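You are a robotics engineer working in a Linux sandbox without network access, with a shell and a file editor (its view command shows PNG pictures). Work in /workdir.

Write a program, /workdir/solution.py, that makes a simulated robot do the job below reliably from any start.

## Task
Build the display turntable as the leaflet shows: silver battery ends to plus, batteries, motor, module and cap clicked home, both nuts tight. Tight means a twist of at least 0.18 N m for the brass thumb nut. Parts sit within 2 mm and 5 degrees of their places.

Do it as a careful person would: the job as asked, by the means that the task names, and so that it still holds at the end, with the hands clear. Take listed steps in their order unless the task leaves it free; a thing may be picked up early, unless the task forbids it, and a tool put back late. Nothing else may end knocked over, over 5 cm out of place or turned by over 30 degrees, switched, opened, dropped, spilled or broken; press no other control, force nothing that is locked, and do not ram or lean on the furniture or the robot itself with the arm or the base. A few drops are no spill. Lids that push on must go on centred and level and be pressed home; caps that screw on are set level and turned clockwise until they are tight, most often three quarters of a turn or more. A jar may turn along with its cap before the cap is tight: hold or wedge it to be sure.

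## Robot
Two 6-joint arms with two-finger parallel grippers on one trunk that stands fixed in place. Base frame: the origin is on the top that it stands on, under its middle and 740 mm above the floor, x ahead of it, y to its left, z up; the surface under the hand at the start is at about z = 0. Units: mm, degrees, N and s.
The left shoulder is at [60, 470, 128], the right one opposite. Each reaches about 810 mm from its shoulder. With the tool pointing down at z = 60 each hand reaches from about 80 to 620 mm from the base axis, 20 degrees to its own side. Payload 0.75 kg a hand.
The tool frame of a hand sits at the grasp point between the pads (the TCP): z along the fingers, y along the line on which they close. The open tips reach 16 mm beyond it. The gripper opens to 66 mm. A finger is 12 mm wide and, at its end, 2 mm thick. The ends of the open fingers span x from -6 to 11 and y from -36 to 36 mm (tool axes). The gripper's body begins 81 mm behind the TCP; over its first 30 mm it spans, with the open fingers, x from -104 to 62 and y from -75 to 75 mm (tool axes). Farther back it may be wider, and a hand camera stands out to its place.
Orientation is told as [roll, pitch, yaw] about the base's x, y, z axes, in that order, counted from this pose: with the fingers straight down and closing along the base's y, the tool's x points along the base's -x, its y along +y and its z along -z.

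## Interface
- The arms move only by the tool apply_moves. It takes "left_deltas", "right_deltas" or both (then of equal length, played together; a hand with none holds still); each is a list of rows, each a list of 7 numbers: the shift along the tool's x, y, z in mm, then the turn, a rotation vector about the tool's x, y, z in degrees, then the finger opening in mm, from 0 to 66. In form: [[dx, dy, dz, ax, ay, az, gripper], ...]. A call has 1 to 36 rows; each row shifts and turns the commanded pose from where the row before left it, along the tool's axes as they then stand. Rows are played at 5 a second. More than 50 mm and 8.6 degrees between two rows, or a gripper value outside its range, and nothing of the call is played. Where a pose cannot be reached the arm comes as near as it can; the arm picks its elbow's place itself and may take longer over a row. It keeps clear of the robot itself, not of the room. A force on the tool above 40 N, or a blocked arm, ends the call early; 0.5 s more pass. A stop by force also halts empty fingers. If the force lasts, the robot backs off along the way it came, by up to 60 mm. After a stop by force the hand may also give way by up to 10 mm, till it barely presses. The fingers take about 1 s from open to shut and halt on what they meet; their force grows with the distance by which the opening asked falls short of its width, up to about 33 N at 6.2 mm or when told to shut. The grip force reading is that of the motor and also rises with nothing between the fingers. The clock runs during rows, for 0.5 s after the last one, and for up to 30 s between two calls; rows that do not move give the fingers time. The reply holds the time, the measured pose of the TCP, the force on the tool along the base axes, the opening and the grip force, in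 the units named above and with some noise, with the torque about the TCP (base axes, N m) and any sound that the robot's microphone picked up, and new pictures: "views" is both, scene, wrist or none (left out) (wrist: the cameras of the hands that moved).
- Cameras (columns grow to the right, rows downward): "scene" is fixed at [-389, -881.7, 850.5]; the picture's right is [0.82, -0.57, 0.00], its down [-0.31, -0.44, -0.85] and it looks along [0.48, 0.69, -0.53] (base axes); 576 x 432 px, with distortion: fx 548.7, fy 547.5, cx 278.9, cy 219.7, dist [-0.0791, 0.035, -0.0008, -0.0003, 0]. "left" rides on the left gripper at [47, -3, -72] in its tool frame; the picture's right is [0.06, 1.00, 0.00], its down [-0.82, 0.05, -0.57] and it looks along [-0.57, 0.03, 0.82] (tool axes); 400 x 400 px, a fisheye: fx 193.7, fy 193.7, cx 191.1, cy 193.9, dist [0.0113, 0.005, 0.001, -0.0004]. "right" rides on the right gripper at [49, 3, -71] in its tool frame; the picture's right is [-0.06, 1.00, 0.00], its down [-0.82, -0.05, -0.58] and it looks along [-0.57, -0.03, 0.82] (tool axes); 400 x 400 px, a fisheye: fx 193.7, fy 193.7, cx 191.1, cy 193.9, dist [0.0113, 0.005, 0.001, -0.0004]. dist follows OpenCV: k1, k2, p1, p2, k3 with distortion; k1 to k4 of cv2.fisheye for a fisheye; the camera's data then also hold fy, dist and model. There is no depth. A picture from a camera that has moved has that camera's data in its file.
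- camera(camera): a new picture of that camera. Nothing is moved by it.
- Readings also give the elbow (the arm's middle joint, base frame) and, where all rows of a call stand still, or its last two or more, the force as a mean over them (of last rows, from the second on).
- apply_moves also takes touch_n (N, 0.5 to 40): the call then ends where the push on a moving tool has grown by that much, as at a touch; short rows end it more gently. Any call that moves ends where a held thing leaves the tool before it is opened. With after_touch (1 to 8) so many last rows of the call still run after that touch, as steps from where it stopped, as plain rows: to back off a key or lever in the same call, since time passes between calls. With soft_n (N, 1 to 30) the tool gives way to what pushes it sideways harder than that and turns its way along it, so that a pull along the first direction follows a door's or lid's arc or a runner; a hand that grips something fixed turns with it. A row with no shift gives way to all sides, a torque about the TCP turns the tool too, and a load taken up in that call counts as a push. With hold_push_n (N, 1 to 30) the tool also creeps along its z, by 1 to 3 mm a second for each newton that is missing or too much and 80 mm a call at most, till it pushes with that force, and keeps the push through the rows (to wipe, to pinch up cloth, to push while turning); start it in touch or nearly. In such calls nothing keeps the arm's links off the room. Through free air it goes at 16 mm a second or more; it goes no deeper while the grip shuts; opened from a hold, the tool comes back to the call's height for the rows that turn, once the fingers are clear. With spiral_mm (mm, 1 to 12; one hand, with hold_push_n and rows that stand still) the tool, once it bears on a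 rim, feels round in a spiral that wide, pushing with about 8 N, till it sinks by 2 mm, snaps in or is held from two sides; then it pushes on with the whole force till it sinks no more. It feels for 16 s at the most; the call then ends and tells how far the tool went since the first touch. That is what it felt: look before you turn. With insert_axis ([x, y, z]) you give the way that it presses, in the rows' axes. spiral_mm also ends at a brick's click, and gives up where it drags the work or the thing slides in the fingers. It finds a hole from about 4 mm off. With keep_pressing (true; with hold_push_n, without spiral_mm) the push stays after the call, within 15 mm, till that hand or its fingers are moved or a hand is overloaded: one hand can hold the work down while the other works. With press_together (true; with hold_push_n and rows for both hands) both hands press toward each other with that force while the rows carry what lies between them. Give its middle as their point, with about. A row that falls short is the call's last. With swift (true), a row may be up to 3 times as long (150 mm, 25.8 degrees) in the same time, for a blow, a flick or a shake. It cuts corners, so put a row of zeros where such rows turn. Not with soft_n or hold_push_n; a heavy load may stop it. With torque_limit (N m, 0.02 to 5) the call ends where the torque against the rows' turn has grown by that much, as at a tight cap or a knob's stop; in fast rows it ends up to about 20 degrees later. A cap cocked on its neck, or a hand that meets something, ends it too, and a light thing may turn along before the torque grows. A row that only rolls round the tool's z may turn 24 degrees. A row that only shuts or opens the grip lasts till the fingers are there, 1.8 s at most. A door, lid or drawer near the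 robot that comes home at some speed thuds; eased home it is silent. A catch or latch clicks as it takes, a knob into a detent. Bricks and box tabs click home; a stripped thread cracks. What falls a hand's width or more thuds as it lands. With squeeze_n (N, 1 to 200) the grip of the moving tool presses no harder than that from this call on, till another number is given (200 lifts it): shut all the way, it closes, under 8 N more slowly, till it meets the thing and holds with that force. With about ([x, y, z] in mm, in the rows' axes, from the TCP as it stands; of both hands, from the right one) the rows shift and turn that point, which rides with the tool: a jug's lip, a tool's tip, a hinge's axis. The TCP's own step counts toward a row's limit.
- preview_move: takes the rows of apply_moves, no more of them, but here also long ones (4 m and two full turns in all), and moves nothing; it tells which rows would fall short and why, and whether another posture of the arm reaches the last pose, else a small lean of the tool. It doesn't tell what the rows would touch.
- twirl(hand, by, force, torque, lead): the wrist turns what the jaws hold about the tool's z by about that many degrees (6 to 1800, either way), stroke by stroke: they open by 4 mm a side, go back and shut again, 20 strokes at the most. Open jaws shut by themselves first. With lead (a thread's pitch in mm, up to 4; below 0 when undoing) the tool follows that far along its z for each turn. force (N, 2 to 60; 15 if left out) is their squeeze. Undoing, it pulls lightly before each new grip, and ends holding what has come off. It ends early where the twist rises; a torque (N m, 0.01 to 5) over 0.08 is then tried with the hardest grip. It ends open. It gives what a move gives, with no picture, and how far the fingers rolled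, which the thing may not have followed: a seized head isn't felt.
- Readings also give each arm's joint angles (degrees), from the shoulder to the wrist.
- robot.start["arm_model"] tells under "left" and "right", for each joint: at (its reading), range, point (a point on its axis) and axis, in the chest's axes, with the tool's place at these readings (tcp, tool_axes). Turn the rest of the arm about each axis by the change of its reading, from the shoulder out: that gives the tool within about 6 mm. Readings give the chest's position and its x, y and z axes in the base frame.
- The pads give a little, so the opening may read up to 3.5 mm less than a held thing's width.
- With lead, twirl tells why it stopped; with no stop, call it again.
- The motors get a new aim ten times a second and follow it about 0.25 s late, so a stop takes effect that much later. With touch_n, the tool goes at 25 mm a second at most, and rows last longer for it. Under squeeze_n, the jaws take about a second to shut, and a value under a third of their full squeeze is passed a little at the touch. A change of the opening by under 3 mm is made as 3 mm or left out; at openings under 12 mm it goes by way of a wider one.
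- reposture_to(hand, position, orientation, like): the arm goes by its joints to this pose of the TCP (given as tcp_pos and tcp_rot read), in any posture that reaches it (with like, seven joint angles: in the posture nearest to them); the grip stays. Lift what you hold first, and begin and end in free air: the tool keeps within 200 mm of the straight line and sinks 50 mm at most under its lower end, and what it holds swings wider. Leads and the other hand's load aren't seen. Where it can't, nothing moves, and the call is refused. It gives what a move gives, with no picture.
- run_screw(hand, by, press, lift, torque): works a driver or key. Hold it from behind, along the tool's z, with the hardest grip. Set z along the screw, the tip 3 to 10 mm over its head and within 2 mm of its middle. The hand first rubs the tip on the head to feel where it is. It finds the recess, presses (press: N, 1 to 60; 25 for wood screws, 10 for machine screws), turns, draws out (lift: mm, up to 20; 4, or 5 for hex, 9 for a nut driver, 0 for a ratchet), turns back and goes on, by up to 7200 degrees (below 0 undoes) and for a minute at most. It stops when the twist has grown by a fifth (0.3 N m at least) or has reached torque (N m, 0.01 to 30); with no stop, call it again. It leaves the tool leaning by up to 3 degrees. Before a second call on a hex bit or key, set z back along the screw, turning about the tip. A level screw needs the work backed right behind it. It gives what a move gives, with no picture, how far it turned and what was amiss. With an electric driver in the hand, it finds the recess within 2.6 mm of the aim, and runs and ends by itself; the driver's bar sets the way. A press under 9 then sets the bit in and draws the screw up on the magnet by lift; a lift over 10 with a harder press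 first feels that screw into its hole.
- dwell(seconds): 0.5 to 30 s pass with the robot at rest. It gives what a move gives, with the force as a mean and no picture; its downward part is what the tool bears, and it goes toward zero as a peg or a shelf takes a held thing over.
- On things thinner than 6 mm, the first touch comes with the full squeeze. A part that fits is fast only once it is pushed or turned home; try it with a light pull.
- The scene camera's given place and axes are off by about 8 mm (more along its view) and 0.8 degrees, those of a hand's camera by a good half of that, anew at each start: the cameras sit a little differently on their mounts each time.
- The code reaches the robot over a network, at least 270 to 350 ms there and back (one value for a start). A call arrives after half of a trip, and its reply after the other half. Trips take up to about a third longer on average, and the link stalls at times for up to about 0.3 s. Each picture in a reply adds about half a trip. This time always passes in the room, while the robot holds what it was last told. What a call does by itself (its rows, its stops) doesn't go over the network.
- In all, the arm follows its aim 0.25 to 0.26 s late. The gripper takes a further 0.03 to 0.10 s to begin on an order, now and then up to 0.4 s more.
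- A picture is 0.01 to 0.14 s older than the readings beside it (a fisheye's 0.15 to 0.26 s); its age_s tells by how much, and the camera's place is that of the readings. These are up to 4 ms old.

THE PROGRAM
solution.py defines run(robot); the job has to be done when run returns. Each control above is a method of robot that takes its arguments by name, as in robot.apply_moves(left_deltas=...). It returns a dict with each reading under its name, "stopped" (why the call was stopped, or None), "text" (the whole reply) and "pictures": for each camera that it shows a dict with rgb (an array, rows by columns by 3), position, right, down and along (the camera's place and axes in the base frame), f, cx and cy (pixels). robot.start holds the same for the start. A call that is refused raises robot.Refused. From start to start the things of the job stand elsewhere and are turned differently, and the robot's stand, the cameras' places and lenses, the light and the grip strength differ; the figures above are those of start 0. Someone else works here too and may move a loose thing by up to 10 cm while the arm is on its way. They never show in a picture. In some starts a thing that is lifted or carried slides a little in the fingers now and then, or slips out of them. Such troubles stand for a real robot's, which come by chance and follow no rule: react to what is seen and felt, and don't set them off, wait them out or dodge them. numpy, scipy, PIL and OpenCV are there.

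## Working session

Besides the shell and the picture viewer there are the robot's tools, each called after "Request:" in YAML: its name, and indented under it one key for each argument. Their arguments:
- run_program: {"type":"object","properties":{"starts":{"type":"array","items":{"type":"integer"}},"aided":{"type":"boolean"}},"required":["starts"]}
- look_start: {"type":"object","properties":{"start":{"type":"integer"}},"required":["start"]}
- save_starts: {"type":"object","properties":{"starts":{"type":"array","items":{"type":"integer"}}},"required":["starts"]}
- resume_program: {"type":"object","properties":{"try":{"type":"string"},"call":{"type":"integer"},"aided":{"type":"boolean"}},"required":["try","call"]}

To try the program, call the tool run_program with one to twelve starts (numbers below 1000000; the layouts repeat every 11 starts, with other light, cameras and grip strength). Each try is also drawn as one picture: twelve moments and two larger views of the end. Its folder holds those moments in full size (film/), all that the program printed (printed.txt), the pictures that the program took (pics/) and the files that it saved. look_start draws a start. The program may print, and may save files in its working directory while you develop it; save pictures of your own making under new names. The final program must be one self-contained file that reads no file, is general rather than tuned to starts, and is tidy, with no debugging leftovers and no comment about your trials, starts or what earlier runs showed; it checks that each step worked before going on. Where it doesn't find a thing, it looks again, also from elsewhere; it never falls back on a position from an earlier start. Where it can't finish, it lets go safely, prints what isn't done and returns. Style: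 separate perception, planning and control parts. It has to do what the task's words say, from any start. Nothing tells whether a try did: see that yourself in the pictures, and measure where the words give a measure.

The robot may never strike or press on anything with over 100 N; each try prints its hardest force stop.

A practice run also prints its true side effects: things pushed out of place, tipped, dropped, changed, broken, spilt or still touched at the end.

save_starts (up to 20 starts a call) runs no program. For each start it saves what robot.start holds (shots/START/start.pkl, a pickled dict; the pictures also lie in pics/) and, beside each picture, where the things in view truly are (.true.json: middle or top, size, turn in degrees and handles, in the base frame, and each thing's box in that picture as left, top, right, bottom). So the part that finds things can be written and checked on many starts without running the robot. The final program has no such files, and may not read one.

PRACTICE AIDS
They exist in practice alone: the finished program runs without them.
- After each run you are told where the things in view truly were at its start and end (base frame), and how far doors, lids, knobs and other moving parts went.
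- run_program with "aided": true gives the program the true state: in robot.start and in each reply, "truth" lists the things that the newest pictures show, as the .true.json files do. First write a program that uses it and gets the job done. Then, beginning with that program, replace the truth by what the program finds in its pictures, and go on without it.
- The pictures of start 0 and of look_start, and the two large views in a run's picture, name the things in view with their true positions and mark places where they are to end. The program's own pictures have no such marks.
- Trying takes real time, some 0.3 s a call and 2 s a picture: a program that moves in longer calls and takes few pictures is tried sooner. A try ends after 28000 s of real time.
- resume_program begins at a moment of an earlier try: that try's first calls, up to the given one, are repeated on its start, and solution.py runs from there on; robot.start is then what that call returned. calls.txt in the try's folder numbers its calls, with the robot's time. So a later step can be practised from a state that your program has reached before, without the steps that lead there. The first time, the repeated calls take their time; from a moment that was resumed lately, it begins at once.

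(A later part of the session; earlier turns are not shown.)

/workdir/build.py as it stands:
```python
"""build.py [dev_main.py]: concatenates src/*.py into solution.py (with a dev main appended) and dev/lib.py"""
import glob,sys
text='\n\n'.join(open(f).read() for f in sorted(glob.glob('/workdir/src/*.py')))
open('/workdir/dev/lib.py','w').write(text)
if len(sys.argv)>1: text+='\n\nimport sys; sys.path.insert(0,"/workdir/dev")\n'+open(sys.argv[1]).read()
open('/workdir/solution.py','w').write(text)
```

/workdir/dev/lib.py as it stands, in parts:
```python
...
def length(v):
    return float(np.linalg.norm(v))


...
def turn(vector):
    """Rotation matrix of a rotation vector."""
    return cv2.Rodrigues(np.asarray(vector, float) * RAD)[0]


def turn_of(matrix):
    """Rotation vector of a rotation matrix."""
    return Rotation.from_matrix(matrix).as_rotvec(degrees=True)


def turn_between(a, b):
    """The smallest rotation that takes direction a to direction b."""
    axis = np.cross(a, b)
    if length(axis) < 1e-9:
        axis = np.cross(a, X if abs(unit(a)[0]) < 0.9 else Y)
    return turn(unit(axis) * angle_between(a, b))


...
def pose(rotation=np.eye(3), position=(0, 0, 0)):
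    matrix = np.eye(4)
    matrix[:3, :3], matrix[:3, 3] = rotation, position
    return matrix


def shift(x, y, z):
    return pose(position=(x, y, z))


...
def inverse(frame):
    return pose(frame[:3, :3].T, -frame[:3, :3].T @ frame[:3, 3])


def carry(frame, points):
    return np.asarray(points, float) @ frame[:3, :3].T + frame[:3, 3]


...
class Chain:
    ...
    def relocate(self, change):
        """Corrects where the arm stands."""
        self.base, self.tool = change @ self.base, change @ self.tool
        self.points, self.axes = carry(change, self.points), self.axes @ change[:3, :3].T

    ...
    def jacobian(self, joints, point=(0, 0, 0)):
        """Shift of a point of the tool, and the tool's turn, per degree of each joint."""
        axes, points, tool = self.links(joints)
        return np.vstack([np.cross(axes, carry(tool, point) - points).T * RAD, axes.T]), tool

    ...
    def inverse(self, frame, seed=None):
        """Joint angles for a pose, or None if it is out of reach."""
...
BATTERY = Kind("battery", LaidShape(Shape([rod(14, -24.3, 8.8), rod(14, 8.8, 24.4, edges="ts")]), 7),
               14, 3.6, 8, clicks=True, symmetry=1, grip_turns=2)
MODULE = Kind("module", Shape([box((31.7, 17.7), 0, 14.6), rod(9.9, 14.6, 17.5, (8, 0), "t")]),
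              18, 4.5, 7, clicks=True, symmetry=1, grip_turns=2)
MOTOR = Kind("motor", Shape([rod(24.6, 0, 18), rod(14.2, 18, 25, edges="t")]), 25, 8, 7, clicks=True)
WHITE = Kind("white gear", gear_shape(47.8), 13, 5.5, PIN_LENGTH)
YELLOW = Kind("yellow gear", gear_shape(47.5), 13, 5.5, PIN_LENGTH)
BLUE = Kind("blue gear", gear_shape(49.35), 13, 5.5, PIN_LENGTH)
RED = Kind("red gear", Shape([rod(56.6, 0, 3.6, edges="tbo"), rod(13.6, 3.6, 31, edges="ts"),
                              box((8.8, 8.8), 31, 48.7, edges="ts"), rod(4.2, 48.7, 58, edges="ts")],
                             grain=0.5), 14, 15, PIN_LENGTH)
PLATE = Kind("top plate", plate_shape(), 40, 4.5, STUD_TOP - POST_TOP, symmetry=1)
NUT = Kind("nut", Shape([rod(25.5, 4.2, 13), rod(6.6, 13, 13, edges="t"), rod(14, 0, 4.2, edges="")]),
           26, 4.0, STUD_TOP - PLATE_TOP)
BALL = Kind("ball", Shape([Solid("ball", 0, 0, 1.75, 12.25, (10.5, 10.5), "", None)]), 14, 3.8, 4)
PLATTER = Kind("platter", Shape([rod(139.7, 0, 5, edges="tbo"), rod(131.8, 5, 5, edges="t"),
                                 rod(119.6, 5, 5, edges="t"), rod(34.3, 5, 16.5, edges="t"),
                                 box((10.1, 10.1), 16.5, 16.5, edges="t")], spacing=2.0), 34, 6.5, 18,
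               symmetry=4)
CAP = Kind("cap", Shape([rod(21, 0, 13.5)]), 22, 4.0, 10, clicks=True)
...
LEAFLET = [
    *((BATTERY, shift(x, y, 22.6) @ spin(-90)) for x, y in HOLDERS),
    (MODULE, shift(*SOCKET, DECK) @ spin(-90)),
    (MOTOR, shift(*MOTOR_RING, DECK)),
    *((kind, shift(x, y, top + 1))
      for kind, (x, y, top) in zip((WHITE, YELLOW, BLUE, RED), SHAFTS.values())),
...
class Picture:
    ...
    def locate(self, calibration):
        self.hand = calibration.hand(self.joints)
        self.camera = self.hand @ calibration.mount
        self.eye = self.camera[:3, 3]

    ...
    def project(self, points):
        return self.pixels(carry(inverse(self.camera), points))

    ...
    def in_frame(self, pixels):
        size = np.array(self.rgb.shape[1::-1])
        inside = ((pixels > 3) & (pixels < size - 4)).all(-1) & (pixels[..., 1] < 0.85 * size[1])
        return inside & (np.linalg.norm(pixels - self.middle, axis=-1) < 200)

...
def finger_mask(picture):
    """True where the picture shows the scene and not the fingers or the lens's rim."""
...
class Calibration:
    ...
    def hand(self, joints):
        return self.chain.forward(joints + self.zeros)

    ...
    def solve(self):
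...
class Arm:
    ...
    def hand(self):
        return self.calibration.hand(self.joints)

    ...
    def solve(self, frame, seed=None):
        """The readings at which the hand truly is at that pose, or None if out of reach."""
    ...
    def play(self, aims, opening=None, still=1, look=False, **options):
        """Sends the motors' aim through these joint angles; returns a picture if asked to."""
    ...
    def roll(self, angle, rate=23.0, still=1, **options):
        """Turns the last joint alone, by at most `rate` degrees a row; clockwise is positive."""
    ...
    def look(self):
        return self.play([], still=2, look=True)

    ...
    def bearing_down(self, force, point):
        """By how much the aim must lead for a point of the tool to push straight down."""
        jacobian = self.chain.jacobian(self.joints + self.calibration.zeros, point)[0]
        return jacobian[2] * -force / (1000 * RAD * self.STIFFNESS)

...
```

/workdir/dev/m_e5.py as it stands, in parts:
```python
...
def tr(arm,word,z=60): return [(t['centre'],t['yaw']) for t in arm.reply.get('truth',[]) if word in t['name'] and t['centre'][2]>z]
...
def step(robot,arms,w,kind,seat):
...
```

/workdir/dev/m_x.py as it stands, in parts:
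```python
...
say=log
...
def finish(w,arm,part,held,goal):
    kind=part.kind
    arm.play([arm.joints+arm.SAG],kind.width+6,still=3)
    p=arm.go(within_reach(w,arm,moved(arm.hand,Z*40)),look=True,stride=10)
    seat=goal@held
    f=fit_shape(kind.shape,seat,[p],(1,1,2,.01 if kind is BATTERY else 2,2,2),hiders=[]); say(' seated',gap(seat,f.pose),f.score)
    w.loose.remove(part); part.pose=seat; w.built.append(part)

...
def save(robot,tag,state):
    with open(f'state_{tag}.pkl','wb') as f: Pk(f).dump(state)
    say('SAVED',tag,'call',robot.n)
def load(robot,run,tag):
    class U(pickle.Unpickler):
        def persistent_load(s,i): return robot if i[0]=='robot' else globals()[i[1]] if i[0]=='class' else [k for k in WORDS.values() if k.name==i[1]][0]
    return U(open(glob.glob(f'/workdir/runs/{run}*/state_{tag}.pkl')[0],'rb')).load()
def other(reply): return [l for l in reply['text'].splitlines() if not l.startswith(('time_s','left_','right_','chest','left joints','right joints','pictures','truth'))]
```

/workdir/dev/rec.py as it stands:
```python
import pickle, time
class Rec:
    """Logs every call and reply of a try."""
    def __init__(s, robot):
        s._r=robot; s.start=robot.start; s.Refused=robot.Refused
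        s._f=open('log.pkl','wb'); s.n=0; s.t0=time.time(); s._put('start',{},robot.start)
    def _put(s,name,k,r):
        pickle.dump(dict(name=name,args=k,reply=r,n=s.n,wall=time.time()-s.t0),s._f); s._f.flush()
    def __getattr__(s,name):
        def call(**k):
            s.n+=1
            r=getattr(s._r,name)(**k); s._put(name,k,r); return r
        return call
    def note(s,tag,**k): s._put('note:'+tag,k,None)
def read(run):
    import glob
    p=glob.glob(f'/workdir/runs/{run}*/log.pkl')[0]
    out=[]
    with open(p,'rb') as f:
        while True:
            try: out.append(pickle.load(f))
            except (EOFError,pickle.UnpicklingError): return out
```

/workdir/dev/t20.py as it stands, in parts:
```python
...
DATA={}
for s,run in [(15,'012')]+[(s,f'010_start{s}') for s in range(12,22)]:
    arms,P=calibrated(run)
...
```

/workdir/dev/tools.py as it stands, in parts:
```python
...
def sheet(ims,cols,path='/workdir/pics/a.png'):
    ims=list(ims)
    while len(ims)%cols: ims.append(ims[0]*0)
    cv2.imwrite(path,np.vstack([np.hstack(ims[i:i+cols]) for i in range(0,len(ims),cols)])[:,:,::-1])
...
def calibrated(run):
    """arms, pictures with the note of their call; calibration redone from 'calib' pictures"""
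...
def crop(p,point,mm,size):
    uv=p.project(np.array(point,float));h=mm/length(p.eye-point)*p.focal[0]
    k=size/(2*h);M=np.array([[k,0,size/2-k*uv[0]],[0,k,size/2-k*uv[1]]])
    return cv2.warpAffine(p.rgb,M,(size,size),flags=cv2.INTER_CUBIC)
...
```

Request:
resume_program:
  try: "024_start17"
  call: 358
  aided: true

```text
start 17: the program ran to its end; ended at 939 s after 117 calls; force stops 0; side effects: turntable nut0 is still touched; picture: runs/027_start17/film.png
truly, at the start (base frame, mm): white gear middle [205.0, -433.0, 17.0], turned 127.0 degrees; yellow gear middle [234.0, -191.0, 17.0], turned 45.0 degrees; blue gear middle [213.0, -310.0, 17.0], turned -90.0 degrees; red drive gear middle [342.0, -391.0, 39.0], turned -25.0 degrees; clear top plate middle [373.0, 235.0, 18.0], turned -90.0 degrees; steel ball middle [278.0, 359.0, 17.0], turned -75.0 degrees; steel ball middle [168.0, 334.0, 17.0], turned 150.0 degrees; steel ball middle [152.0, -33.0, 7.0], turned 77.0 degrees; black platter middle [368.0, -265.0, 19.0], turned -90.0 degrees; green battery middle [209.0, 267.0, 17.0], turned 175.0 degrees; green battery middle [225.0, 334.0, 17.0], turned 92.0 degrees; brass thumb nut middle [305.0, 97.0, 17.0], turned -41.0 degrees; brass thumb nut middle [200.0, -119.0, 17.0], turned 120.0 degrees; round motor middle [185.0, 88.0, 22.0], turned 16.0 degrees; speed module middle [179.0, 174.0, 19.0], turned 167.0 degrees; silver centre cap middle [457.0, -413.0, 17.0], turned 50.0 degrees
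truly, at the end (base frame, mm): white gear middle [284.0, -79.0, 47.0], turned 177.0 degrees; yellow gear middle [311.0, -94.0, 52.0], turned 40.0 degrees; red drive gear middle [312.0, -40.0, 84.0], turned 11.0 degrees; clear top plate middle [312.0, -40.0, 76.0], turned -90.0 degrees; steel ball middle [168.0, 334.0, 17.0], turned 150.0 degrees; steel ball middle [152.0, -33.0, 7.0], turned 77.0 degrees; black platter middle [368.0, -265.0, 18.0], turned -90.0 degrees; brass thumb nut middle [255.0, 39.0, 79.0], turned -50.0 degrees; brass thumb nut middle [200.0, -119.0, 16.0], turned 119.0 degrees; silver centre cap middle [457.0, -413.0, 16.0], turned 50.0 degrees; turntable chassis middle [312.0, -39.0, 46.0], turned -90.0 degrees; turntable project board middle [313.0, -40.0, 7.0], turned -90.0 degrees; turntable leaflet middle [581.0, -27.0, 133.0], turned -89.0 degrees; yellow paint bottle middle [331.0, -744.0, 41.0], turned -90.0 degrees; needle oil bottle middle [275.0, -744.0, 31.0], turned -90.0 degrees; small colour cup middle [389.0, -744.0, 24.0], turned -90.0 degrees
```

```bash
cd /workdir && cut -c1-200 runs/027_start17/out.txt | sed 's/\[313.0, -40.0, 47.0\]//; s/255.0, 38.0, //; s/\[\] [0-9.]*$//' | awk '!/^step/ || (n++>26)'
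```

```text
shut j5 149.87 [-0.11 -0.08  4.3 ] lead5 -0.01 Tz 0.02 Fz 1.90 24.40  [([84.0], 44.0)] [(, -90.0)] 
  turn j5 5.51 [-0.21  0.08  3.81] lead5 0.63 Tz 0.08 Fz 3.70 24.40  [([83.0], -100.0)] [(, -90.0)] 
  turn j5 -139.44 [ 0.09 -0.02  3.53] lead5 0.68 Tz 0.10 Fz 0.80 24.40  [([83.0], 113.0)] [(, -90.0)] 
shut j5 149.72 [-0.45  0.24  3.67] lead5 0.09 Tz -0.02 Fz 3.10 24.80  [([83.0], 113.0)] [(, -90.0)] 
  turn j5 5.27 [-0.33 -0.16  3.21] lead5 0.64 Tz 0.11 Fz 2.30 24.80  [([82.0], -32.0)] [(, -90.0)] 
  turn j5 -139.46 [-0.34  0.2   2.91] lead5 0.91 Tz 0.13 Fz 2.10 24.80  [([82.0], -177.0)] [(, -90.0)] 
shut j5 150.42 [-0.3  -0.85  3.22] lead5 -0.02 Tz -0.06 Fz 5.00 24.10  [([82.0], -173.0)] [(, -90.0)] 
  turn j5 5.92 [-0.72  1.08  2.69] lead5 0.48 Tz 0.12 Fz 2.70 24.10  [([82.0], 43.0)] [(, -90.0)] 
  turn j5 -138.68 [ 0.65 -0.25  2.58] lead5 0.89 Tz 0.10 Fz 2.80 24.10  [([81.0], -102.0)] [(, -90.0)] 
shut j5 149.64 [-0.26 -1.2   3.27] lead5 0.08 Tz -0.01 Fz 5.20 24.80  [([81.0], -102.0)] [(, -90.0)] 
  turn j5 5.32 [-1.19  1.18  2.92] lead5 0.75 Tz 0.09 Fz 2.60 24.80  [([81.0], 113.0)] [(, -90.0)] 
  turn j5 -139.78 [ 1.11 -0.26  2.52] lead5 0.66 Tz 0.09 Fz 0.50 24.80  [([80.0], -32.0)] [(, -90.0)] 
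shut j5 150.55 [-0.16 -0.75  1.66] lead5 0.47 Tz -0.06 Fz 4.10 24.80  [([80.0], -31.0)] [(, -90.0)] 
  turn j5 5.73 [-0.67  0.68  0.92] lead5 0.65 Tz 0.08 Fz 5.80 24.80  [([80.0], -176.0)] [(, -90.0)] 
  turn j5 -139.26 [ 0.72 -0.34  0.82] lead5 0.66 Tz 0.08 Fz -0.20 24.80  [([80.0], 39.0)] [(, -90.0)] 
shut j5 60.25 [-0.4   0.1  -0.28] lead5 0.19 Tz -0.09 Fz 2.70 24.10  [([80.0], 38.0)] [(, -90.0)] 
SAVED snug2 call 47
step j5 18.36 [-0.4   0.31 -0.48] lead5 0.30 Tz 0.09 Fz 2.20 24.10  [([80.0], -3.0)] [(, -90.0)] 
step j5 17.33 [-0.42  0.32 -0.49] lead5 0.77 Tz 0.08 Fz 3.92 24.10  [([80.0], -4.0)] [(, -90.0)] 
step j5 16.08 [-0.39  0.41 -0.47] lead5 1.02 Tz 0.08 Fz 1.05 24.10  [([80.0], -6.0)] [(, -90.0)] 
step j5 14.28 [-0.4   0.43 -0.48] lead5 0.72 Tz 0.11 Fz 5.92 24.10  [([79.0], -7.0)] [([313.0, -40.0, 46.0], -90.0)] 
step j5 12.87 [-0.4   0.41 -0.47] lead5 0.81 Tz 0.18 Fz 2.79 24.10  [([79.0], -9.0)] [([313.0, -40.0, 46.0], -90.0)] 
step j5 11.36 [-0.41  0.43 -0.49] lead5 0.80 Tz 0.14 Fz 3.56 24.10  [([79.0], -10.0)] [([313.0, -40.0, 46.0], -90.0)] 
step j5 9.72 [-0.38  0.43 -0.47] lead5 0.66 Tz 0.06 Fz 2.40 24.10  [([79.0], -12.0)] [([313.0, -40.0, 46.0], -90.0)] 
step j5 8.30 [-0.4   0.44 -0.48] lead5 0.74 Tz 0.04 Fz 2.26 24.10  [([79.0], -13.0)] [([313.0, -40.0, 46.0], -90.0)] 
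step j5 6.99 [-0.4   0.43 -0.48] lead5 0.93 Tz 0.10 Fz 0.95 24.10  [([79.0], -14.0)] [(, -90.0)] 
step j5 5.28 [-0.51  0.55 -0.6 ] lead5 0.72 Tz 0.12 Fz 5.68 24.10  [([79.0], -16.0)] [([313.0, -40.0, 46.0], -90.0)] 
step j5 3.96 [-0.5   0.5  -0.57] lead5 0.90 Tz 0.12 Fz 4.67 24.10  [([79.0], -17.0)] [([313.0, -40.0, 46.0], -90.0)] 
step j5 2.25 [-0.4   0.4  -0.47] lead5 0.68 Tz 0.17 Fz -0.04 24.10  [([79.0], -19.0)] [(, -90.0)] 
step j5 0.92 [-0.42  0.42 -0.49] lead5 0.86 Tz 0.11 Fz 1.30 24.10  [([79.0], -20.0)] [(, -90.0)] 
step j5 -0.64 [-0.4   0.51 -0.57] lead5 0.80 Tz 0.14 Fz 7.40 24.10  [([79.0], -22.0)] [([313.0, -40.0, 46.0], -90.0)] 
step j5 -2.16 [-0.41  0.5  -0.48] lead5 0.78 Tz 0.14 Fz 0.22 24.10  [([79.0], -23.0)] [(, -90.0)] 
step j5 -3.77 [-0.43  0.54 -0.6 ] lead5 0.67 Tz 0.13 Fz 2.21 24.10  [([79.0], -25.0)] [([313.0, -40.0, 46.0], -90.0)] 
step j5 -4.84 [-0.41  0.52 -0.58] lead5 1.09 Tz 0.13 Fz 5.71 24.10  [([79.0], -26.0)] [([313.0, -40.0, 46.0], -90.0)] 
step j5 -6.76 [-0.42  0.52 -0.58] lead5 0.68 Tz 0.13 Fz 2.39 24.10  [([79.0], -28.0)] [([313.0, -40.0, 46.0], -90.0)] 
step j5 -7.74 [-0.5   0.6  -0.67] lead5 1.20 Tz 0.12 Fz 5.70 24.10  [([79.0], -29.0)] [([313.0, -40.0, 46.0], -90.0)] 
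step j5 -9.26 [-0.52  0.74 -0.59] lead5 1.18 Tz 0.19 Fz -0.21 24.10  [([79.0], -30.0)] [(, -90.0)] 
step j5 -10.87 [-0.64  0.97 -0.61] lead5 1.07 Tz 0.22 Fz 3.50 24.10  [([255.0, 39.0, 79.0], -31.0)] [([313.0, -39.0, 46.0], -90.0)] 
step j5 -12.42 [-0.72  0.96 -0.6 ] lead5 1.02 Tz 0.18 Fz 4.57 24.10  [([255.0, 39.0, 79.0], -33.0)] [([312.0, -39.0, 46.0], -90.0)] 
step j5 -13.86 [-0.74  0.96 -0.6 ] lead5 1.08 Tz 0.22 Fz 3.37 24.10  [([255.0, 39.0, 79.0], -34.0)] [([312.0, -39.0, 46.0], -90.0)] 
step j5 -15.32 [-0.72  0.85 -0.69] lead5 1.12 Tz 0.21 Fz 4.90 24.10  [([255.0, 39.0, 79.0], -35.0)] [([312.0, -39.0, 46.0], -90.0)] 
step j5 -16.87 [-0.64  0.86 -0.7 ] lead5 1.07 Tz 0.22 Fz 4.93 24.10  [([255.0, 39.0, 79.0], -36.0)] [([312.0, -39.0, 46.0], -90.0)] 
step j5 -18.34 [-0.62  0.75 -0.69] lead5 1.10 Tz 0.28 Fz 6.58 24.10  [([255.0, 39.0, 79.0], -37.0)] [([312.0, -39.0, 46.0], -90.0)] 
step j5 -19.87 [-0.64  0.75 -0.7 ] lead5 1.06 Tz 0.24 Fz 4.59 24.10  [([255.0, 39.0, 79.0], -39.0)] [([312.0, -39.0, 46.0], -90.0)] 
step j5 -21.38 [-0.63  0.71 -0.68] lead5 1.05 Tz 0.25 Fz 4.13 24.10  [([255.0, 39.0, 79.0], -40.0)] [([312.0, -39.0, 46.0], -90.0)] 
step j5 -22.77 [-0.62  0.7  -0.78] lead5 1.17 Tz 0.31 Fz 5.70 24.10  [([255.0, 39.0, 79.0], -41.0)] [([312.0, -39.0, 46.0], -90.0)] 
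step j5 -24.07 [-0.61  0.8  -0.77] lead5 1.37 Tz 0.31 Fz 7.22 24.40  [([255.0, 39.0, 79.0], -42.0)] [([312.0, -39.0, 46.0], -90.0)] 
step j5 -25.50 [-0.73  1.34 -0.89] lead5 1.44 Tz 0.29 Fz 0.75 24.40  [([255.0, 39.0, 79.0], -43.0)] [([312.0, -39.0, 47.0], -90.0)] 
step j5 -27.18 [-0.72  1.44 -0.98] lead5 1.25 Tz 0.33 Fz 4.89 24.40  [([255.0, 39.0, 79.0], -44.0)] [([312.0, -39.0, 46.0], -90.0)] 
step j5 -28.38 [-0.71  1.43 -0.97] lead5 1.56 Tz 0.37 Fz 6.51 24.40  [([255.0, 39.0, 79.0], -45.0)] [([312.0, -39.0, 46.0], -90.0)] 
step j5 -30.13 [-0.73  1.54 -1.09] lead5 1.31 Tz 0.35 Fz 6.19 24.40  [([255.0, 39.0, 79.0], -46.0)] [([312.0, -39.0, 46.0], -90.0)] 
step j5 -31.43 [-0.73  1.74 -1.08] lead5 1.50 Tz 0.37 Fz 4.51 24.40  [([255.0, 39.0, 79.0], -47.0)] [([312.0, -39.0, 46.0], -90.0)] 
step j5 -33.02 [-0.82  1.94 -0.98] lead5 1.42 Tz 0.37 Fz 4.42 24.40  [([255.0, 39.0, 79.0], -47.0)] [([312.0, -39.0, 46.0], -90.0)] 
step j5 -34.68 [-0.81  2.27 -0.98] lead5 1.26 Tz 0.36 Fz 4.88 24.80  [([255.0, 39.0, 79.0], -48.0)] [([312.0, -39.0, 46.0], -90.0)] 
step j5 -36.06 [-0.73  2.49 -1.  ] lead5 1.38 Tz 0.31 Fz 3.89 24.80  [([255.0, 39.0, 79.0], -48.0)] [([312.0, -39.0, 46.0], -90.0)] 
step j5 -37.88 [-0.52  2.8  -0.89] lead5 1.06 Tz 0.32 Fz 5.15 24.80  [([255.0, 39.0, 79.0], -48.0)] [([312.0, -39.0, 46.0], -90.0)] 
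step j5 -39.05 [-0.51  3.02 -0.89] lead5 1.39 Tz 0.32 Fz 3.30 24.80  [([255.0, 39.0, 79.0], -49.0)] [([312.0, -39.0, 46.0], -90.0)] 
step j5 -40.96 [-0.32  3.39 -0.91] lead5 0.98 Tz 0.30 Fz 2.96 24.80  [([255.0, 39.0, 79.0], -49.0)] [([312.0, -39.0, 46.0], -90.0)] 
step j5 -42.21 [-0.02  3.49 -1.01] lead5 1.23 Tz 0.32 Fz 2.99 24.80  [([255.0, 39.0, 79.0], -49.0)] [([312.0, -39.0, 46.0], -90.0)] 
step j5 -43.78 [ 0.2   3.83 -1.01] lead5 1.15 Tz 0.25 Fz 3.28 24.80  [([255.0, 39.0, 79.0], -50.0)] [([312.0, -39.0, 46.0], -90.0)] 
```

```bash
cd /workdir
cat > dev/m_e7.py <<'EOF'
exec(open('/workdir/dev/m_e5.py').read())
def screw(robot,w,arm,held,goal,h=6.0):
    point=np.array([0,0,held[2,3]]); axis=carry(goal,held[:3,3])
    def where(): return carry(arm.hand,point)-axis
    def show(t): say(t,'j5',arm.joints[5],where(),'lead5',(arm.joints-arm.aim)[5],'Tz',arm.reply[arm.side+'_torque'][2],'Fz',arm.force[2],arm.width,arm.heard,tr(arm,'nut'),tr(arm,'chassis',0),other(arm.reply),arm.reply['time_s'])
    def regrip(h,to=150):
        arm.play([arm.joints+arm.sag],34,still=2)
        arm.roll(arm.aim[5]-to)
        g=pose(turn_between(arm.hand[:3,2],-Z)@arm.hand[:3,:3]); g[:3,3]=axis+Z*h-g[:3,:3]@point
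        for i in range(2):
            J,_=arm.chain.jacobian(arm.joints+arm.calibration.zeros,point)
            arm.step(np.linalg.solve(J,np.r_[carry(g,point)-carry(arm.hand,point),turn_of(g[:3,:3]@arm.hand[:3,:3].T)]))
        arm.play([],0,still=2,squeeze_n=200); arm.play([arm.joints+arm.sag+arm.bearing_down(5,point)]); show('shut')
    for stroke in range(10):
        regrip(h)
        arm.roll(300,rate=23 if h>2 else 12,still=1,torque_limit=0.08); show('  turn')
        h=max(h-0.83,0.3)
        if arm.reply['stopped']: break
    for i in range(3):
        regrip(0.3,arm.joints[5]); arm.roll(14,rate=4,still=0); show('  twist'); arm.play([],still=3); show('   hold'); say([k for k in arm.reply if 'mean' in k])
def run(robot):
    robot=Rec(robot); arms,w,arm,part,held,goal=load(robot,'024','snug')
    arm.look(); screw(robot,w,arm,held,goal,4.0); finish(w,arm,part,held,goal)
    for i,(kind,seat) in enumerate(LEAFLET):
        if i<10: continue
        save(robot,i,(arms,w))
        if step(robot,arms,w,kind,seat):
            arms,w,arm,part,held,goal=load(robot,os.path.basename(os.getcwd()),'snug'); finish(w,arm,part,held,goal)
import os
EOF
python build.py dev/m_e7.py
```

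```text
(no output)
```

Request:
resume_program:
  try: "024_start17"
  call: 358
  aided: true

```text
start 17: the program crashed; ended at 1052 s after 193 calls; force stops 0; side effects: none; picture: runs/028_start17/film.png
truly, at the start (base frame, mm): white gear middle [205.0, -433.0, 17.0], turned 127.0 degrees; yellow gear middle [234.0, -191.0, 17.0], turned 45.0 degrees; blue gear middle [213.0, -310.0, 17.0], turned -90.0 degrees; red drive gear middle [342.0, -391.0, 39.0], turned -25.0 degrees; clear top plate middle [373.0, 235.0, 18.0], turned -90.0 degrees; steel ball middle [278.0, 359.0, 17.0], turned -75.0 degrees; steel ball middle [168.0, 334.0, 17.0], turned 150.0 degrees; steel ball middle [152.0, -33.0, 7.0], turned 77.0 degrees; black platter middle [368.0, -265.0, 19.0], turned -90.0 degrees; green battery middle [209.0, 267.0, 17.0], turned 175.0 degrees; green battery middle [225.0, 334.0, 17.0], turned 92.0 degrees; brass thumb nut middle [305.0, 97.0, 17.0], turned -41.0 degrees; brass thumb nut middle [200.0, -119.0, 17.0], turned 120.0 degrees; round motor middle [185.0, 88.0, 22.0], turned 16.0 degrees; speed module middle [179.0, 174.0, 19.0], turned 167.0 degrees; silver centre cap middle [457.0, -413.0, 17.0], turned 50.0 degrees
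truly, at the end (base frame, mm): white gear middle [285.0, -80.0, 47.0], turned 177.0 degrees; yellow gear middle [312.0, -94.0, 52.0], turned 40.0 degrees; red drive gear middle [313.0, -40.0, 84.0], turned 11.0 degrees; clear top plate middle [313.0, -40.0, 77.0], turned -90.0 degrees; steel ball middle [168.0, 334.0, 17.0], turned 150.0 degrees; steel ball middle [152.0, -33.0, 7.0], turned 77.0 degrees; black platter middle [368.0, -265.0, 19.0], turned -90.0 degrees; brass thumb nut middle [256.0, 39.0, 79.0], turned -42.0 degrees; brass thumb nut middle [422.0, -31.0, 17.0], turned -104.0 degrees; speed module middle [367.0, -20.0, 29.0], turned -90.0 degrees; silver centre cap middle [457.0, -413.0, 17.0], turned 50.0 degrees; turntable chassis middle [313.0, -40.0, 47.0], turned -90.0 degrees; turntable project board middle [313.0, -40.0, 7.0], turned -90.0 degrees; turntable leaflet middle [581.0, -27.0, 133.0], turned -89.0 degrees
Traceback (most recent call last):
  File "solution.py", line 1236, in run
    arms,w,arm,part,held,goal=load(robot,os.path.basename(os.getcwd()),'snug'); finish(w,arm,part,held,goal)
                                                                                ~~~~~~^^^^^^^^^^^^^^^^^^^^^^
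  File "<string>", line 67, in finish
  File "solution.py", line 1140, in go
    return self.follow(self.route([goal], stride), opening, look)
                       ~~~~~~~~~~^^^^^^^^^^^^^^^^
  File "solution.py", line 1123, in route
    raise OutOfReach(f"the {self.side} arm cannot reach {stop[:3, 3].round()}")
<run_path>.OutOfReach: the right arm cannot reach [ 405. -122.  152.]
```

```bash
cd /workdir && cut -c1-230 runs/028_start17/out.txt | sed 's/\[313.0, -40.0, 47.0\]//; s/255.0, 38.0, //; s/\[\] [0-9.]*$//' | awk '!/^shut/ && !/^\[/' | head -150
```

```text
  turn j5 -149.48 [ 0.08 -0.15  2.93] lead5 0.27 Tz 0.08 Fz -1.30 24.40  [([83.0], 103.0)] [(, -90.0)] 
  turn j5 -149.63 [ 0.4  -0.32  3.53] lead5 0.53 Tz 0.10 Fz -0.20 24.40  [([82.0], 163.0)] [(, -90.0)] 
  turn j5 -150.21 [ 0.79 -0.41  3.42] lead5 0.56 Tz 0.13 Fz 1.70 24.40  [([81.0], -137.0)] [(, -90.0)] 
  turn j5 -150.13 [-0.81  0.5  -0.06] lead5 0.15 Tz 0.06 Fz 2.10 24.40  [([80.0], -78.0)] [(, -90.0)] 
  turn j5 -150.34 [ 0.51 -0.34  1.61] lead5 0.30 Tz 0.15 Fz 2.20 24.10  [([79.0], -18.0)] [(, -90.0)] 
  turn j5 129.34 [-0.71 -0.66  1.43] lead5 0.00 Tz -0.25 Fz 2.30 24.10  [([79.0], -42.0)] [([313.0, -40.0, 46.0], -90.0)] ['stopped in row 3 (left hand): the torque grew by the amount asked; the commanded pose is now 
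  twist j5 116.71 [-2.23 -4.2  10.52] lead5 0.00 Tz -0.04 Fz 1.00 0.00  [([256.0, 38.0, 79.0], -42.0)] [([313.0, -40.0, 46.0], -90.0)] ['stopped in row 4 (left hand): the held thing left the tool; the commanded pose is now the mea
   hold j5 116.71 [-2.23 -4.2  10.42] lead5 -0.00 Tz -0.07 Fz 0.36 0.00  [([256.0, 38.0, 79.0], -42.0)] [([313.0, -40.0, 46.0], -90.0)] 
  twist j5 104.12 [ 1.34 -1.45 10.35] lead5 0.91 Tz 0.04 Fz -1.60 0.00  [([256.0, 38.0, 79.0], -42.0)] [([313.0, -40.0, 46.0], -90.0)] 
   hold j5 104.16 [ 1.14 -1.56 11.06] lead5 0.94 Tz 0.06 Fz -1.79 0.00  [([256.0, 38.0, 79.0], -42.0)] [([313.0, -40.0, 46.0], -90.0)] 
  twist j5 91.55 [-2.63 -1.06  4.34] lead5 1.16 Tz 0.34 Fz 5.50 24.10  [([256.0, 39.0, 79.0], -42.0)] [([313.0, -40.0, 46.0], -90.0)] 
   hold j5 91.27 [-2.73 -0.96  4.34] lead5 0.87 Tz 0.24 Fz 1.12 24.10  [([256.0, 39.0, 79.0], -42.0)] [(, -90.0)] 
 seated [-0.08  0.69  1.58  1.59 -1.25 -0.05] 0.66
SAVED 10 call 69
PLAN nut 0.15 right 0.00
nut fit 0.76 [0.55 0.46 0.05 0.03 0.01 0.  ]
  at [0.83 0.9  0.21]
 fit2 0.70 [ 0.51  0.38 -0.05  0.16 -0.05 -0.  ]
 closed 24.40 30.30 [0.24 1.75 3.68]
 before [ 2.18 -0.27 19.91] held [ 2.05  0.46 19.47] [ 0.59  0.41  0.53  0.34 -0.47  0.2 ] 0.62
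 put cost 0.00 0.82
 inhand [-0.01  0.17 -0.32  1.51 -0.36  0.  ] 0.67 24.40
 chassis [ 0.16  0.01 -0.01  0.   -0.   -0.15] 0.72 51
  at [ 0.72  0.17 10.69]
     lower 0.00 [ 0.62 -0.03 10.49] [-0.08 -0.06  0.04] [0.7 1.2 2.8] 
     lower 2.50 [-0.6  -0.48  8.99] [-0.16  0.29  0.04] [-0.5  0.3  2.7] 
     lower 0 [-0.5  -0.18  7.79] [-0.16  0.29  0.04] [-0.5  0.6  1.3] 
     lower 0 [-0.5  -0.18  7.59] [-0.16  0.29  0.04] [0.1 0.2 0.6] 
     lower 2.50 [-1.03 -0.17  6.19] [-0.09  0.36  0.15] [-1.9 -1.1  2.1] 
     lower 0 [-1.03 -0.17  6.19] [-0.09  0.36  0.15] [0.5 2.2 5.7] 
     lower 2.50 [-1.01 -0.14  6.19] [-0.02  0.29  0.05] [0.3 1.5 6.6] 
     lower 3 [-1.01 -0.14  6.19] [-0.02  0.29  0.05] [0.9 1.7 9.3] 
     lower 3 [-1.01 -0.14  6.19] [-0.02  0.29  0.05] [0.58 1.75 8.48] 
 inhand [ 0.01  0.06 -0.42  1.3  -0.6   0.  ] 0.71 24.40
SAVED nut call 98
  turn j5 156.11 [ 1.83  2.18 13.01] lead5 599.22 Tz 0.08 Fz -3.10 24.10  [([256.0, 39.0, 79.0], -42.0), ([373.0, -117.0, 91.0], -149.0)] [(, -90.0)] 
  turn j5 175.33 [ 4.25  1.92 18.1 ] lead5 300.06 Tz 0.06 Fz -0.50 0.00  [([256.0, 39.0, 79.0], -42.0)] [(, -90.0)] ['right hand out of reach, approached as far as the arm can: row 1 (row 1: joint 6 at its end 
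  turn j5 175.39 [ 6.04 -1.48 16.26] lead5 300.04 Tz 0.04 Fz -1.50 0.00  [([256.0, 39.0, 79.0], -42.0)] [(, -90.0)] ['right hand out of reach, approached as far as the arm can: row 1 (row 1: joint 6 at its end 
  turn j5 175.36 [ 8.38 -2.78 15.45] lead5 299.96 Tz -0.04 Fz -0.60 0.00  [([256.0, 39.0, 79.0], -42.0)] [(, -90.0)] ['right hand out of reach, approached as far as the arm can: row 1 (row 1: joint 6 at its end
  turn j5 175.33 [10.57 -4.9  15.04] lead5 299.81 Tz -0.03 Fz -0.10 0.00  [([256.0, 39.0, 79.0], -42.0)] [(, -90.0)] ['right hand out of reach, approached as far as the arm can: row 1 (row 1: joint 6 at its end
  turn j5 175.35 [12.19 -6.5  14.83] lead5 299.96 Tz -0.02 Fz -0.40 0.00  [([256.0, 39.0, 79.0], -42.0)] [(, -90.0)] ['right hand out of reach, approached as far as the arm can: row 1 (row 1: joint 6 at its end
  turn j5 175.28 [12.76 -7.19 14.12] lead5 300.00 Tz 0.09 Fz -0.70 0.00  [([256.0, 39.0, 79.0], -42.0)] [(, -90.0)] ['right hand out of reach, approached as far as the arm can: row 1 (row 1: joint 6 at its end 
  turn j5 175.30 [14.67 -8.28 16.92] lead5 300.01 Tz -0.13 Fz -0.50 0.00  [([256.0, 39.0, 79.0], -42.0)] [(, -90.0)] ['right hand out of reach, approached as far as the arm can: row 1 (row 1: joint 6 at its end
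  turn j5 175.27 [16.09 -9.35 15.52] lead5 300.00 Tz 0.03 Fz -0.70 0.00  [([256.0, 39.0, 79.0], -42.0)] [(, -90.0)] ['right hand out of reach, approached as far as the arm can: row 1 (row 1: joint 6 at its end 
  turn j5 175.29 [ 17.03 -11.04  13.31] lead5 300.01 Tz -0.08 Fz -1.30 0.00  [([256.0, 39.0, 79.0], -42.0)] [(, -90.0)] ['right hand out of reach, approached as far as the arm can: row 1 (row 1: joint 6 at its 
  twist j5 175.22 [ 15.89 -13.55  15.01] lead5 14.00 Tz -0.08 Fz -3.90 0.00  [([256.0, 39.0, 79.0], -42.0)] [(, -90.0)] ['right hand out of reach, approached as far as the arm can: row 1 (row 1: joint 6 at its 
   hold j5 175.19 [ 16.2  -13.59  16.01] lead5 13.98 Tz 0.02 Fz -3.08 0.00  [([256.0, 39.0, 79.0], -42.0)] [(, -90.0)] 
  twist j5 175.26 [ 15.32 -11.68  18.72] lead5 13.96 Tz 0.02 Fz -3.60 0.00  [([256.0, 39.0, 79.0], -42.0)] [(, -90.0)] ['right hand out of reach, approached as far as the arm can: row 1 (row 1: joint 6 at its e
   hold j5 175.24 [ 15.62 -11.67  19.02] lead5 13.94 Tz 0.02 Fz -3.12 0.00  [([256.0, 39.0, 79.0], -42.0)] [(, -90.0)] 
  twist j5 175.31 [ 15.42 -10.23  20.23] lead5 14.04 Tz 0.00 Fz -2.30 0.00  [([256.0, 39.0, 79.0], -42.0)] [(, -90.0)] ['right hand out of reach, approached as far as the arm can: row 1 (row 1: joint 6 at its e
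   hold j5 175.28 [ 15.55 -10.3   20.63] lead5 14.01 Tz -0.01 Fz -1.91 0.00  [([256.0, 39.0, 79.0], -42.0)] [(, -90.0)] 
SAVED snug call 192
```

```bash
cd /workdir
cat dev/m_collect.py; cd dev; python - <<'EOF'
from tools import *
import collections
arms,P=calibrated('010_start13')
print(collections.Counter((p.side,p.tag) for p in P))
S=[p for p in P if p.tag=='survey']
for p in S: print(p.side,p.eye.round(),p.camera[:3,2].round(2))
sheet([p.rgb for p in S[:8]],4)
EOF
```

```text
from rec import Rec
import json, glob, time
np.set_printoptions(precision=2,suppress=True,linewidth=200)
def down(position, yaw=0.0, lean=(0,0,0)):
    return pose(turn(np.array(lean,float)) @ turn(Z*yaw) @ POINTING_DOWN, position)
def aim_at(point, local, yaw, lean=(0,0,0)):
    f=down((0,0,0),yaw,lean); f[:3,3]=np.array(point,float)-f[:3,:3]@np.array(local,float); return f
def bearing(arm,p): return heading(np.array(p,float)-arm.chain.shoulder)
def outward(arm,p,angle):
    d=unit(np.r_[(np.array(p,float)-arm.chain.shoulder)[:2],0]); return np.cross(d,Z)*angle
BODY=np.array([(x,y,z) for x in(-104,-60,-20,20,70) for y in(-75,-35,0,35,75) for z in(-70,-111,-160)],float)
def clear(f,ch):
    P=carry(f,np.vstack([Fingers(66).surface(),BODY]))
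    L=carry(inverse(ch),P)
    leaf=(abs(L[:,1])<225)&(L[:,0]>150+0.5*L[:,2])&(L[:,2]<300)
    return not leaf.any() and CHASSIS.distance(L).min()>14 and P[:,2].min()>22 and np.hypot(P[:,0],P[:,1]).min()>60
def reach(arm,point,local,yaw,lean=(0,0,0),ch=None):
    for a in (0,8,16,24):
        f=aim_at(point,local,yaw,np.array(lean)+outward(arm,point,a))
        q=arm.solve(f)
        if q is not None and arm.chain.stretch(f)<0.97 and abs(q[5])<170 and (ch is None or clear(f,ch)): return f
def park(arm):
    s=1 if arm.side=='left' else -1
    arm.go(down((270,s*420,220),0),66)
def calibrate(robot,arm):
    c=arm.calibration
    p=Picture(robot.start['pictures'][arm.side],arm.joints0,66,c)
    f=find_fingers(p); c.add_fingers(p,f); c.solve()
    s=1 if arm.side=='left' else -1
    for spot in ((340,s*60),(340,s*160),(340,-s*20)):
        p=arm.go(reach(arm,(*spot,10),(35,0,200),bearing(arm,(*spot,0))*0.5),look=True)
        f=search_chassis(p,chassis_guesses(p))
        if f: break
    c.add_chassis(p,f); c.solve()
    for yaw,d,lean in ((0,150,(0,0,0)),(70,140,(0,0,0)),(140,140,(0,0,0)),(-70,140,(0,0,0)),(-140,140,(0,0,0)),(0,130,(20*s,0,0)),(0,130,(-20*s,0,0)),(30,170,(0,14,0)),(-30,120,(0,-24,0))):
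        centre=c.chassis[:3,3]+(0,0,16)
        g=reach(arm,centre,(35,0,d),bearing(arm,centre)+yaw,lean,c.chassis)
        if g is None: print('no reach');continue
        p=arm.go(g,look=True); robot.note('calib',side=arm.side)
        f=search_chassis(p,[c.chassis]) or search_chassis(p,chassis_guesses(p))
        if f is None: print('no fit'); continue
        e=gap(c.chassis,f.pose); c.add_chassis(p,f); c.solve()
        pass
    print(c.values)
def run(robot):
    robot=Rec(robot); t0=time.time()
    arms={s:Arm(robot,s) for s in('left','right')}
    for a in arms.values(): a.joints0=a.joints.copy()
    park(arms['right'])
    things={}
    def gather(reply):
        for t in reply.get('truth') or []: things[(t['name'],tuple(t['centre']))]=t
    gather(robot.start)
    done=set()
    for side,arm in arms.items():
        s=1 if side=='left' else -1
        calibrate(robot,arm); ch=arm.calibration.chassis
        cx=ch[0,3]; spots=[(cx-130,0),(cx-130,170),(cx-130,340),(cx-110,510),(cx+80,480),(cx+80,320),(cx+80,160)] if s>0 else [(cx-130,0),(cx-130,170),(cx-130,340),(cx+90,380),(cx+90,200)]
        for x,y in spots:
            pt=(x,s*y,10); g=reach(arm,pt,(40,0,160),bearing(arm,pt)*0.3,ch=ch)
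            if g is None: print('skip',pt); continue
            arm.go(g,look=True); robot.note('survey',side=side); gather(arm.reply)
        for key,t in sorted(things.items(),key=lambda kv:kv[0][1][1]*s):
            c=np.array(t['centre'],float)
            if key in done or not any(w in t['name'] for w in('gear','ball','battery','nut','motor','module','cap','plate','platter')) or c[1]<-520 or (side=='left' and c[1]<0) or (side=='right' and c[1]>=0): continue
            if any(k[0]==key[0] and length(np.subtract(k[1],key[1]))<6 for k in done): continue
            top=t['foot_top_z'][1]; big=max(t['size'])>100
            b=bearing(arm,c); n=0
            views=[((0,0,75),0,(0,0,0)),((0,0,42),0,(0,0,0)),((10,0,55),80,(0,0,0)),((10,0,55),-80,(0,0,0)),((-10,0,50),0,outward(arm,c,22))]
            if big: views=[((30,0,130),0,(0,0,0)),((30,0,100),80,(0,0,0)),((30,0,100),-80,(0,0,0)),((10,0,45),0,(0,0,0)),((0,0,80),0,outward(arm,c,25))]
            first=True; last=0
            for local,yaw,lean in views:
                g=reach(arm,(c[0],c[1],top),local,b+yaw,lean,ch)
                if g is None: continue
                P=carry(g,Fingers(66).surface())
                if any(o is not t and 'red' in o['name'] and ((np.hypot(*(P[:,:2]-o['centre'][:2]).T)<35)&(P[:,2]<85)).any() for o in things.values()): continue
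                if first or abs(yaw)+abs(last)>0:
                    near=np.abs(carry(inverse(ch),c)[:2]-0).tolist()
                    if first or (near[0]<160 and near[1]<180) or any('red' in o['name'] and length(c[:2]-o['centre'][:2])<110 for o in things.values()):
                        if not first: arm.go(moved(arm.hand,Z*max(0,125-arm.hand[2,3])))
                        arm.go(moved(g,Z*max(0,130-g[2,3])))
                    first=False
                last=yaw
                arm.go(g,look=True); robot.note('part',side=side,thing=t); n+=1
                if arm.reply['stopped'] or 'short' in arm.reply['text']: print(arm.reply['text'])
            if n: done.add(key); arm.go(moved(arm.hand,Z*max(0,135-arm.hand[2,3])))
        park(arm)
    print('wall',time.time()-t0,'sim',arm.reply['time_s'])
Counter({('left', 'part'): 45, ('right', 'part'): 35, ('left', 'calib'): 8, ('right', 'calib'): 8, ('left', 'survey'): 7, ('right', 'survey'): 5, ('right', ''): 2, ('left', ''): 2})
left [212.   6. 246.] [ 0.55 -0.18 -0.82]
left [214. 173. 245.] [ 0.55 -0.15 -0.82]
left [215. 340. 245.] [ 0.57 -0.09 -0.82]
left [235. 508. 243.] [ 0.57  0.05 -0.82]
left [423. 482. 245.] [ 0.57  0.02 -0.82]
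left [425. 324. 248.] [ 0.57 -0.04 -0.82]
left [425. 165. 248.] [ 0.57 -0.09 -0.82]
right [214.   4. 225.] [ 0.55  0.16 -0.82]
right [ 217. -166.  234.] [ 0.56  0.14 -0.82]
right [ 216. -335.  237.] [ 0.58  0.08 -0.81]
right [ 436. -377.  238.] [ 0.57  0.   -0.82]
right [ 438. -198.  240.] [ 0.57  0.07 -0.82]
```

View /workdir/pics/a.png

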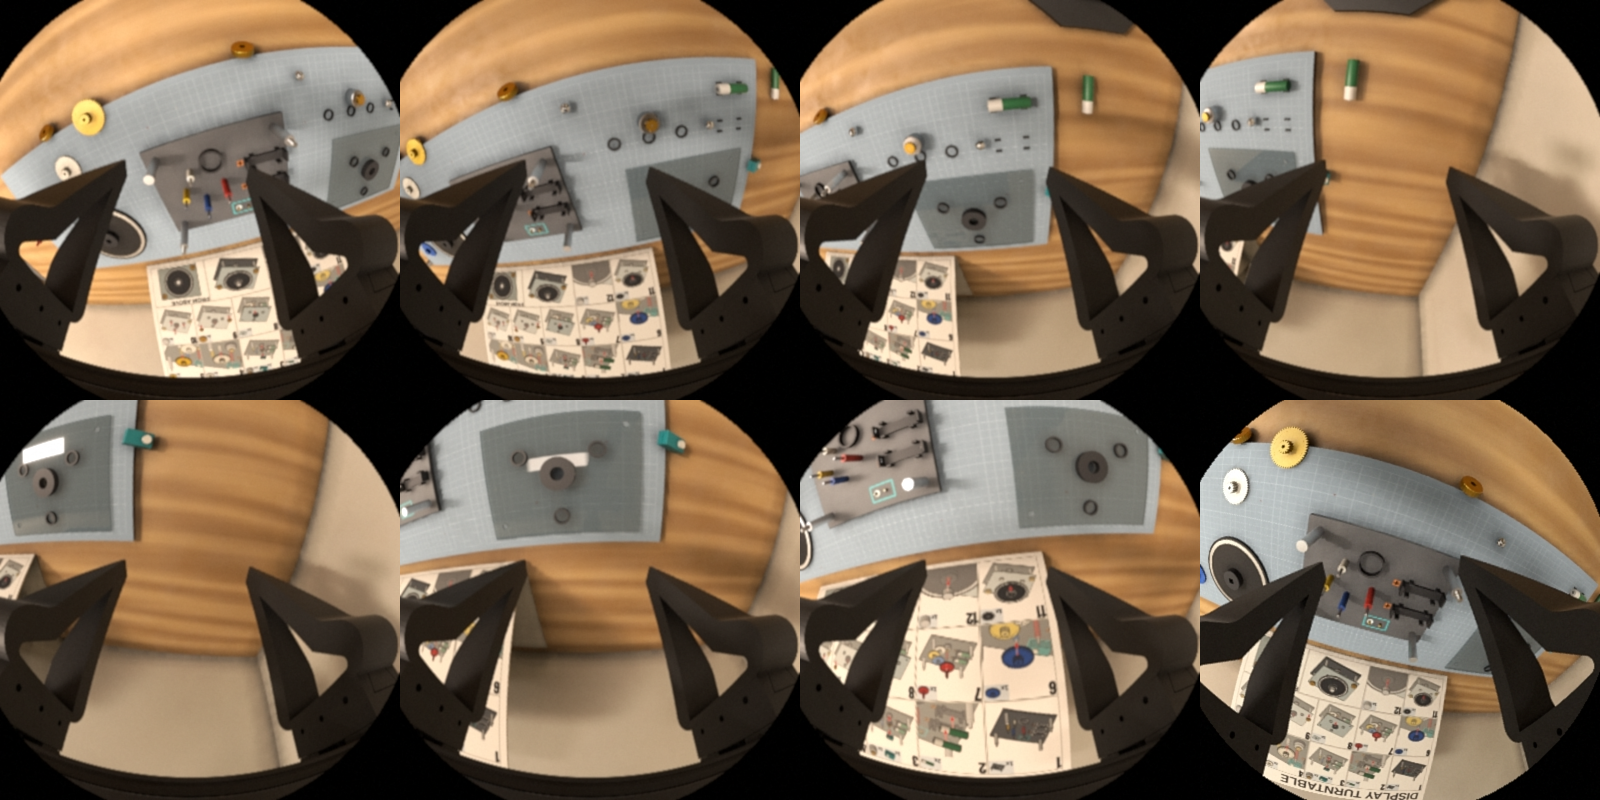

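```bash
cd /workdir/dev && cat > data.py <<'EOF'
from tools import *
import json
WORDS={'battery':BATTERY,'module':MODULE,'motor':MOTOR,'white':WHITE,'yellow':YELLOW,'blue':BLUE,'red d':RED,'top plate':PLATE,'nut':NUT,'ball':BALL,'platter':PLATTER,'cap':CAP}
TRUE={0:(313,110),1:(363,110),7:(363,110),8:(363,110),9:(363,110),2:(363,10),5:(363,10),3:(313,-40),6:(313,-40),10:(313,-40),4:(313,60)}
RUNS=[('009',0)]+[(f'010_start{s}',s) for s in range(12,22)]
def kind_of(t):
    for k,v in WORDS.items():
        if k in t['name']: return v
def dataset(run,start):
    """pictures in the TRUE base frame, and true things"""
    arms,P=calibrated(run); C=shift(*TRUE[start%11],0)
    for s,a in arms.items():
        a.chain.relocate(C@inverse(a.calibration.chassis))
    for p in P: p.locate(arms[p.side].calibration)
    T=[]
    for p in P:
        for t in p.truth or []:
            k=kind_of(t)
            if k and t['centre'][1]>-540 and not any(u['kind'] is k and length(np.subtract(u['centre'],t['centre']))<6 for u in T): T.append(dict(t,kind=k))
    return arms,P,T,C
EOF
python - <<'EOF'
from data import *
ims={k.name:[] for k in (BALL,CAP,MOTOR,NUT,MODULE,BATTERY)}
for run,s in RUNS:
    try: arms,P,T,C=dataset(run,s)
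    except Exception as e: print(run,repr(e)); continue
    print(run,len(T),[t['kind'].name for t in T if sum(u['kind'] is t['kind'] for u in T)>sum(k is t['kind'] for k,_ in LEAFLET)])
    for n in ims:
        t=[t for t in T if t['kind'].name==n]; t=min(t,key=lambda t:t['centre'][2]); c=np.array(t['centre'],float)
        S=[p for p in P if p.tag=='survey' and p.in_frame(p.project(c)) and finger_mask(p)[tuple(p.project(c).astype(int)[::-1])]]
        p=min(S,key=lambda p:length(p.eye-c)) if S else P[0]
        Q=[p for p in P if p.tag=='part' and length(np.subtract(p.thing['centre'],c))<6]
        ims[n].append(np.vstack([crop(p,c,30,130),crop(Q[0] if Q else p,c,30,130)]))
sheet([i for n in list(ims)[:4] for i in ims[n]],len(ims['ball']))
EOF
```

```text
009 16 []
010_start12 16 []
010_start13 16 []
010_start14 16 []
010_start15 16 []
010_start16 16 []
010_start17 16 []
010_start18 16 []
010_start19 16 []
010_start20 16 []
010_start21 16 []
```

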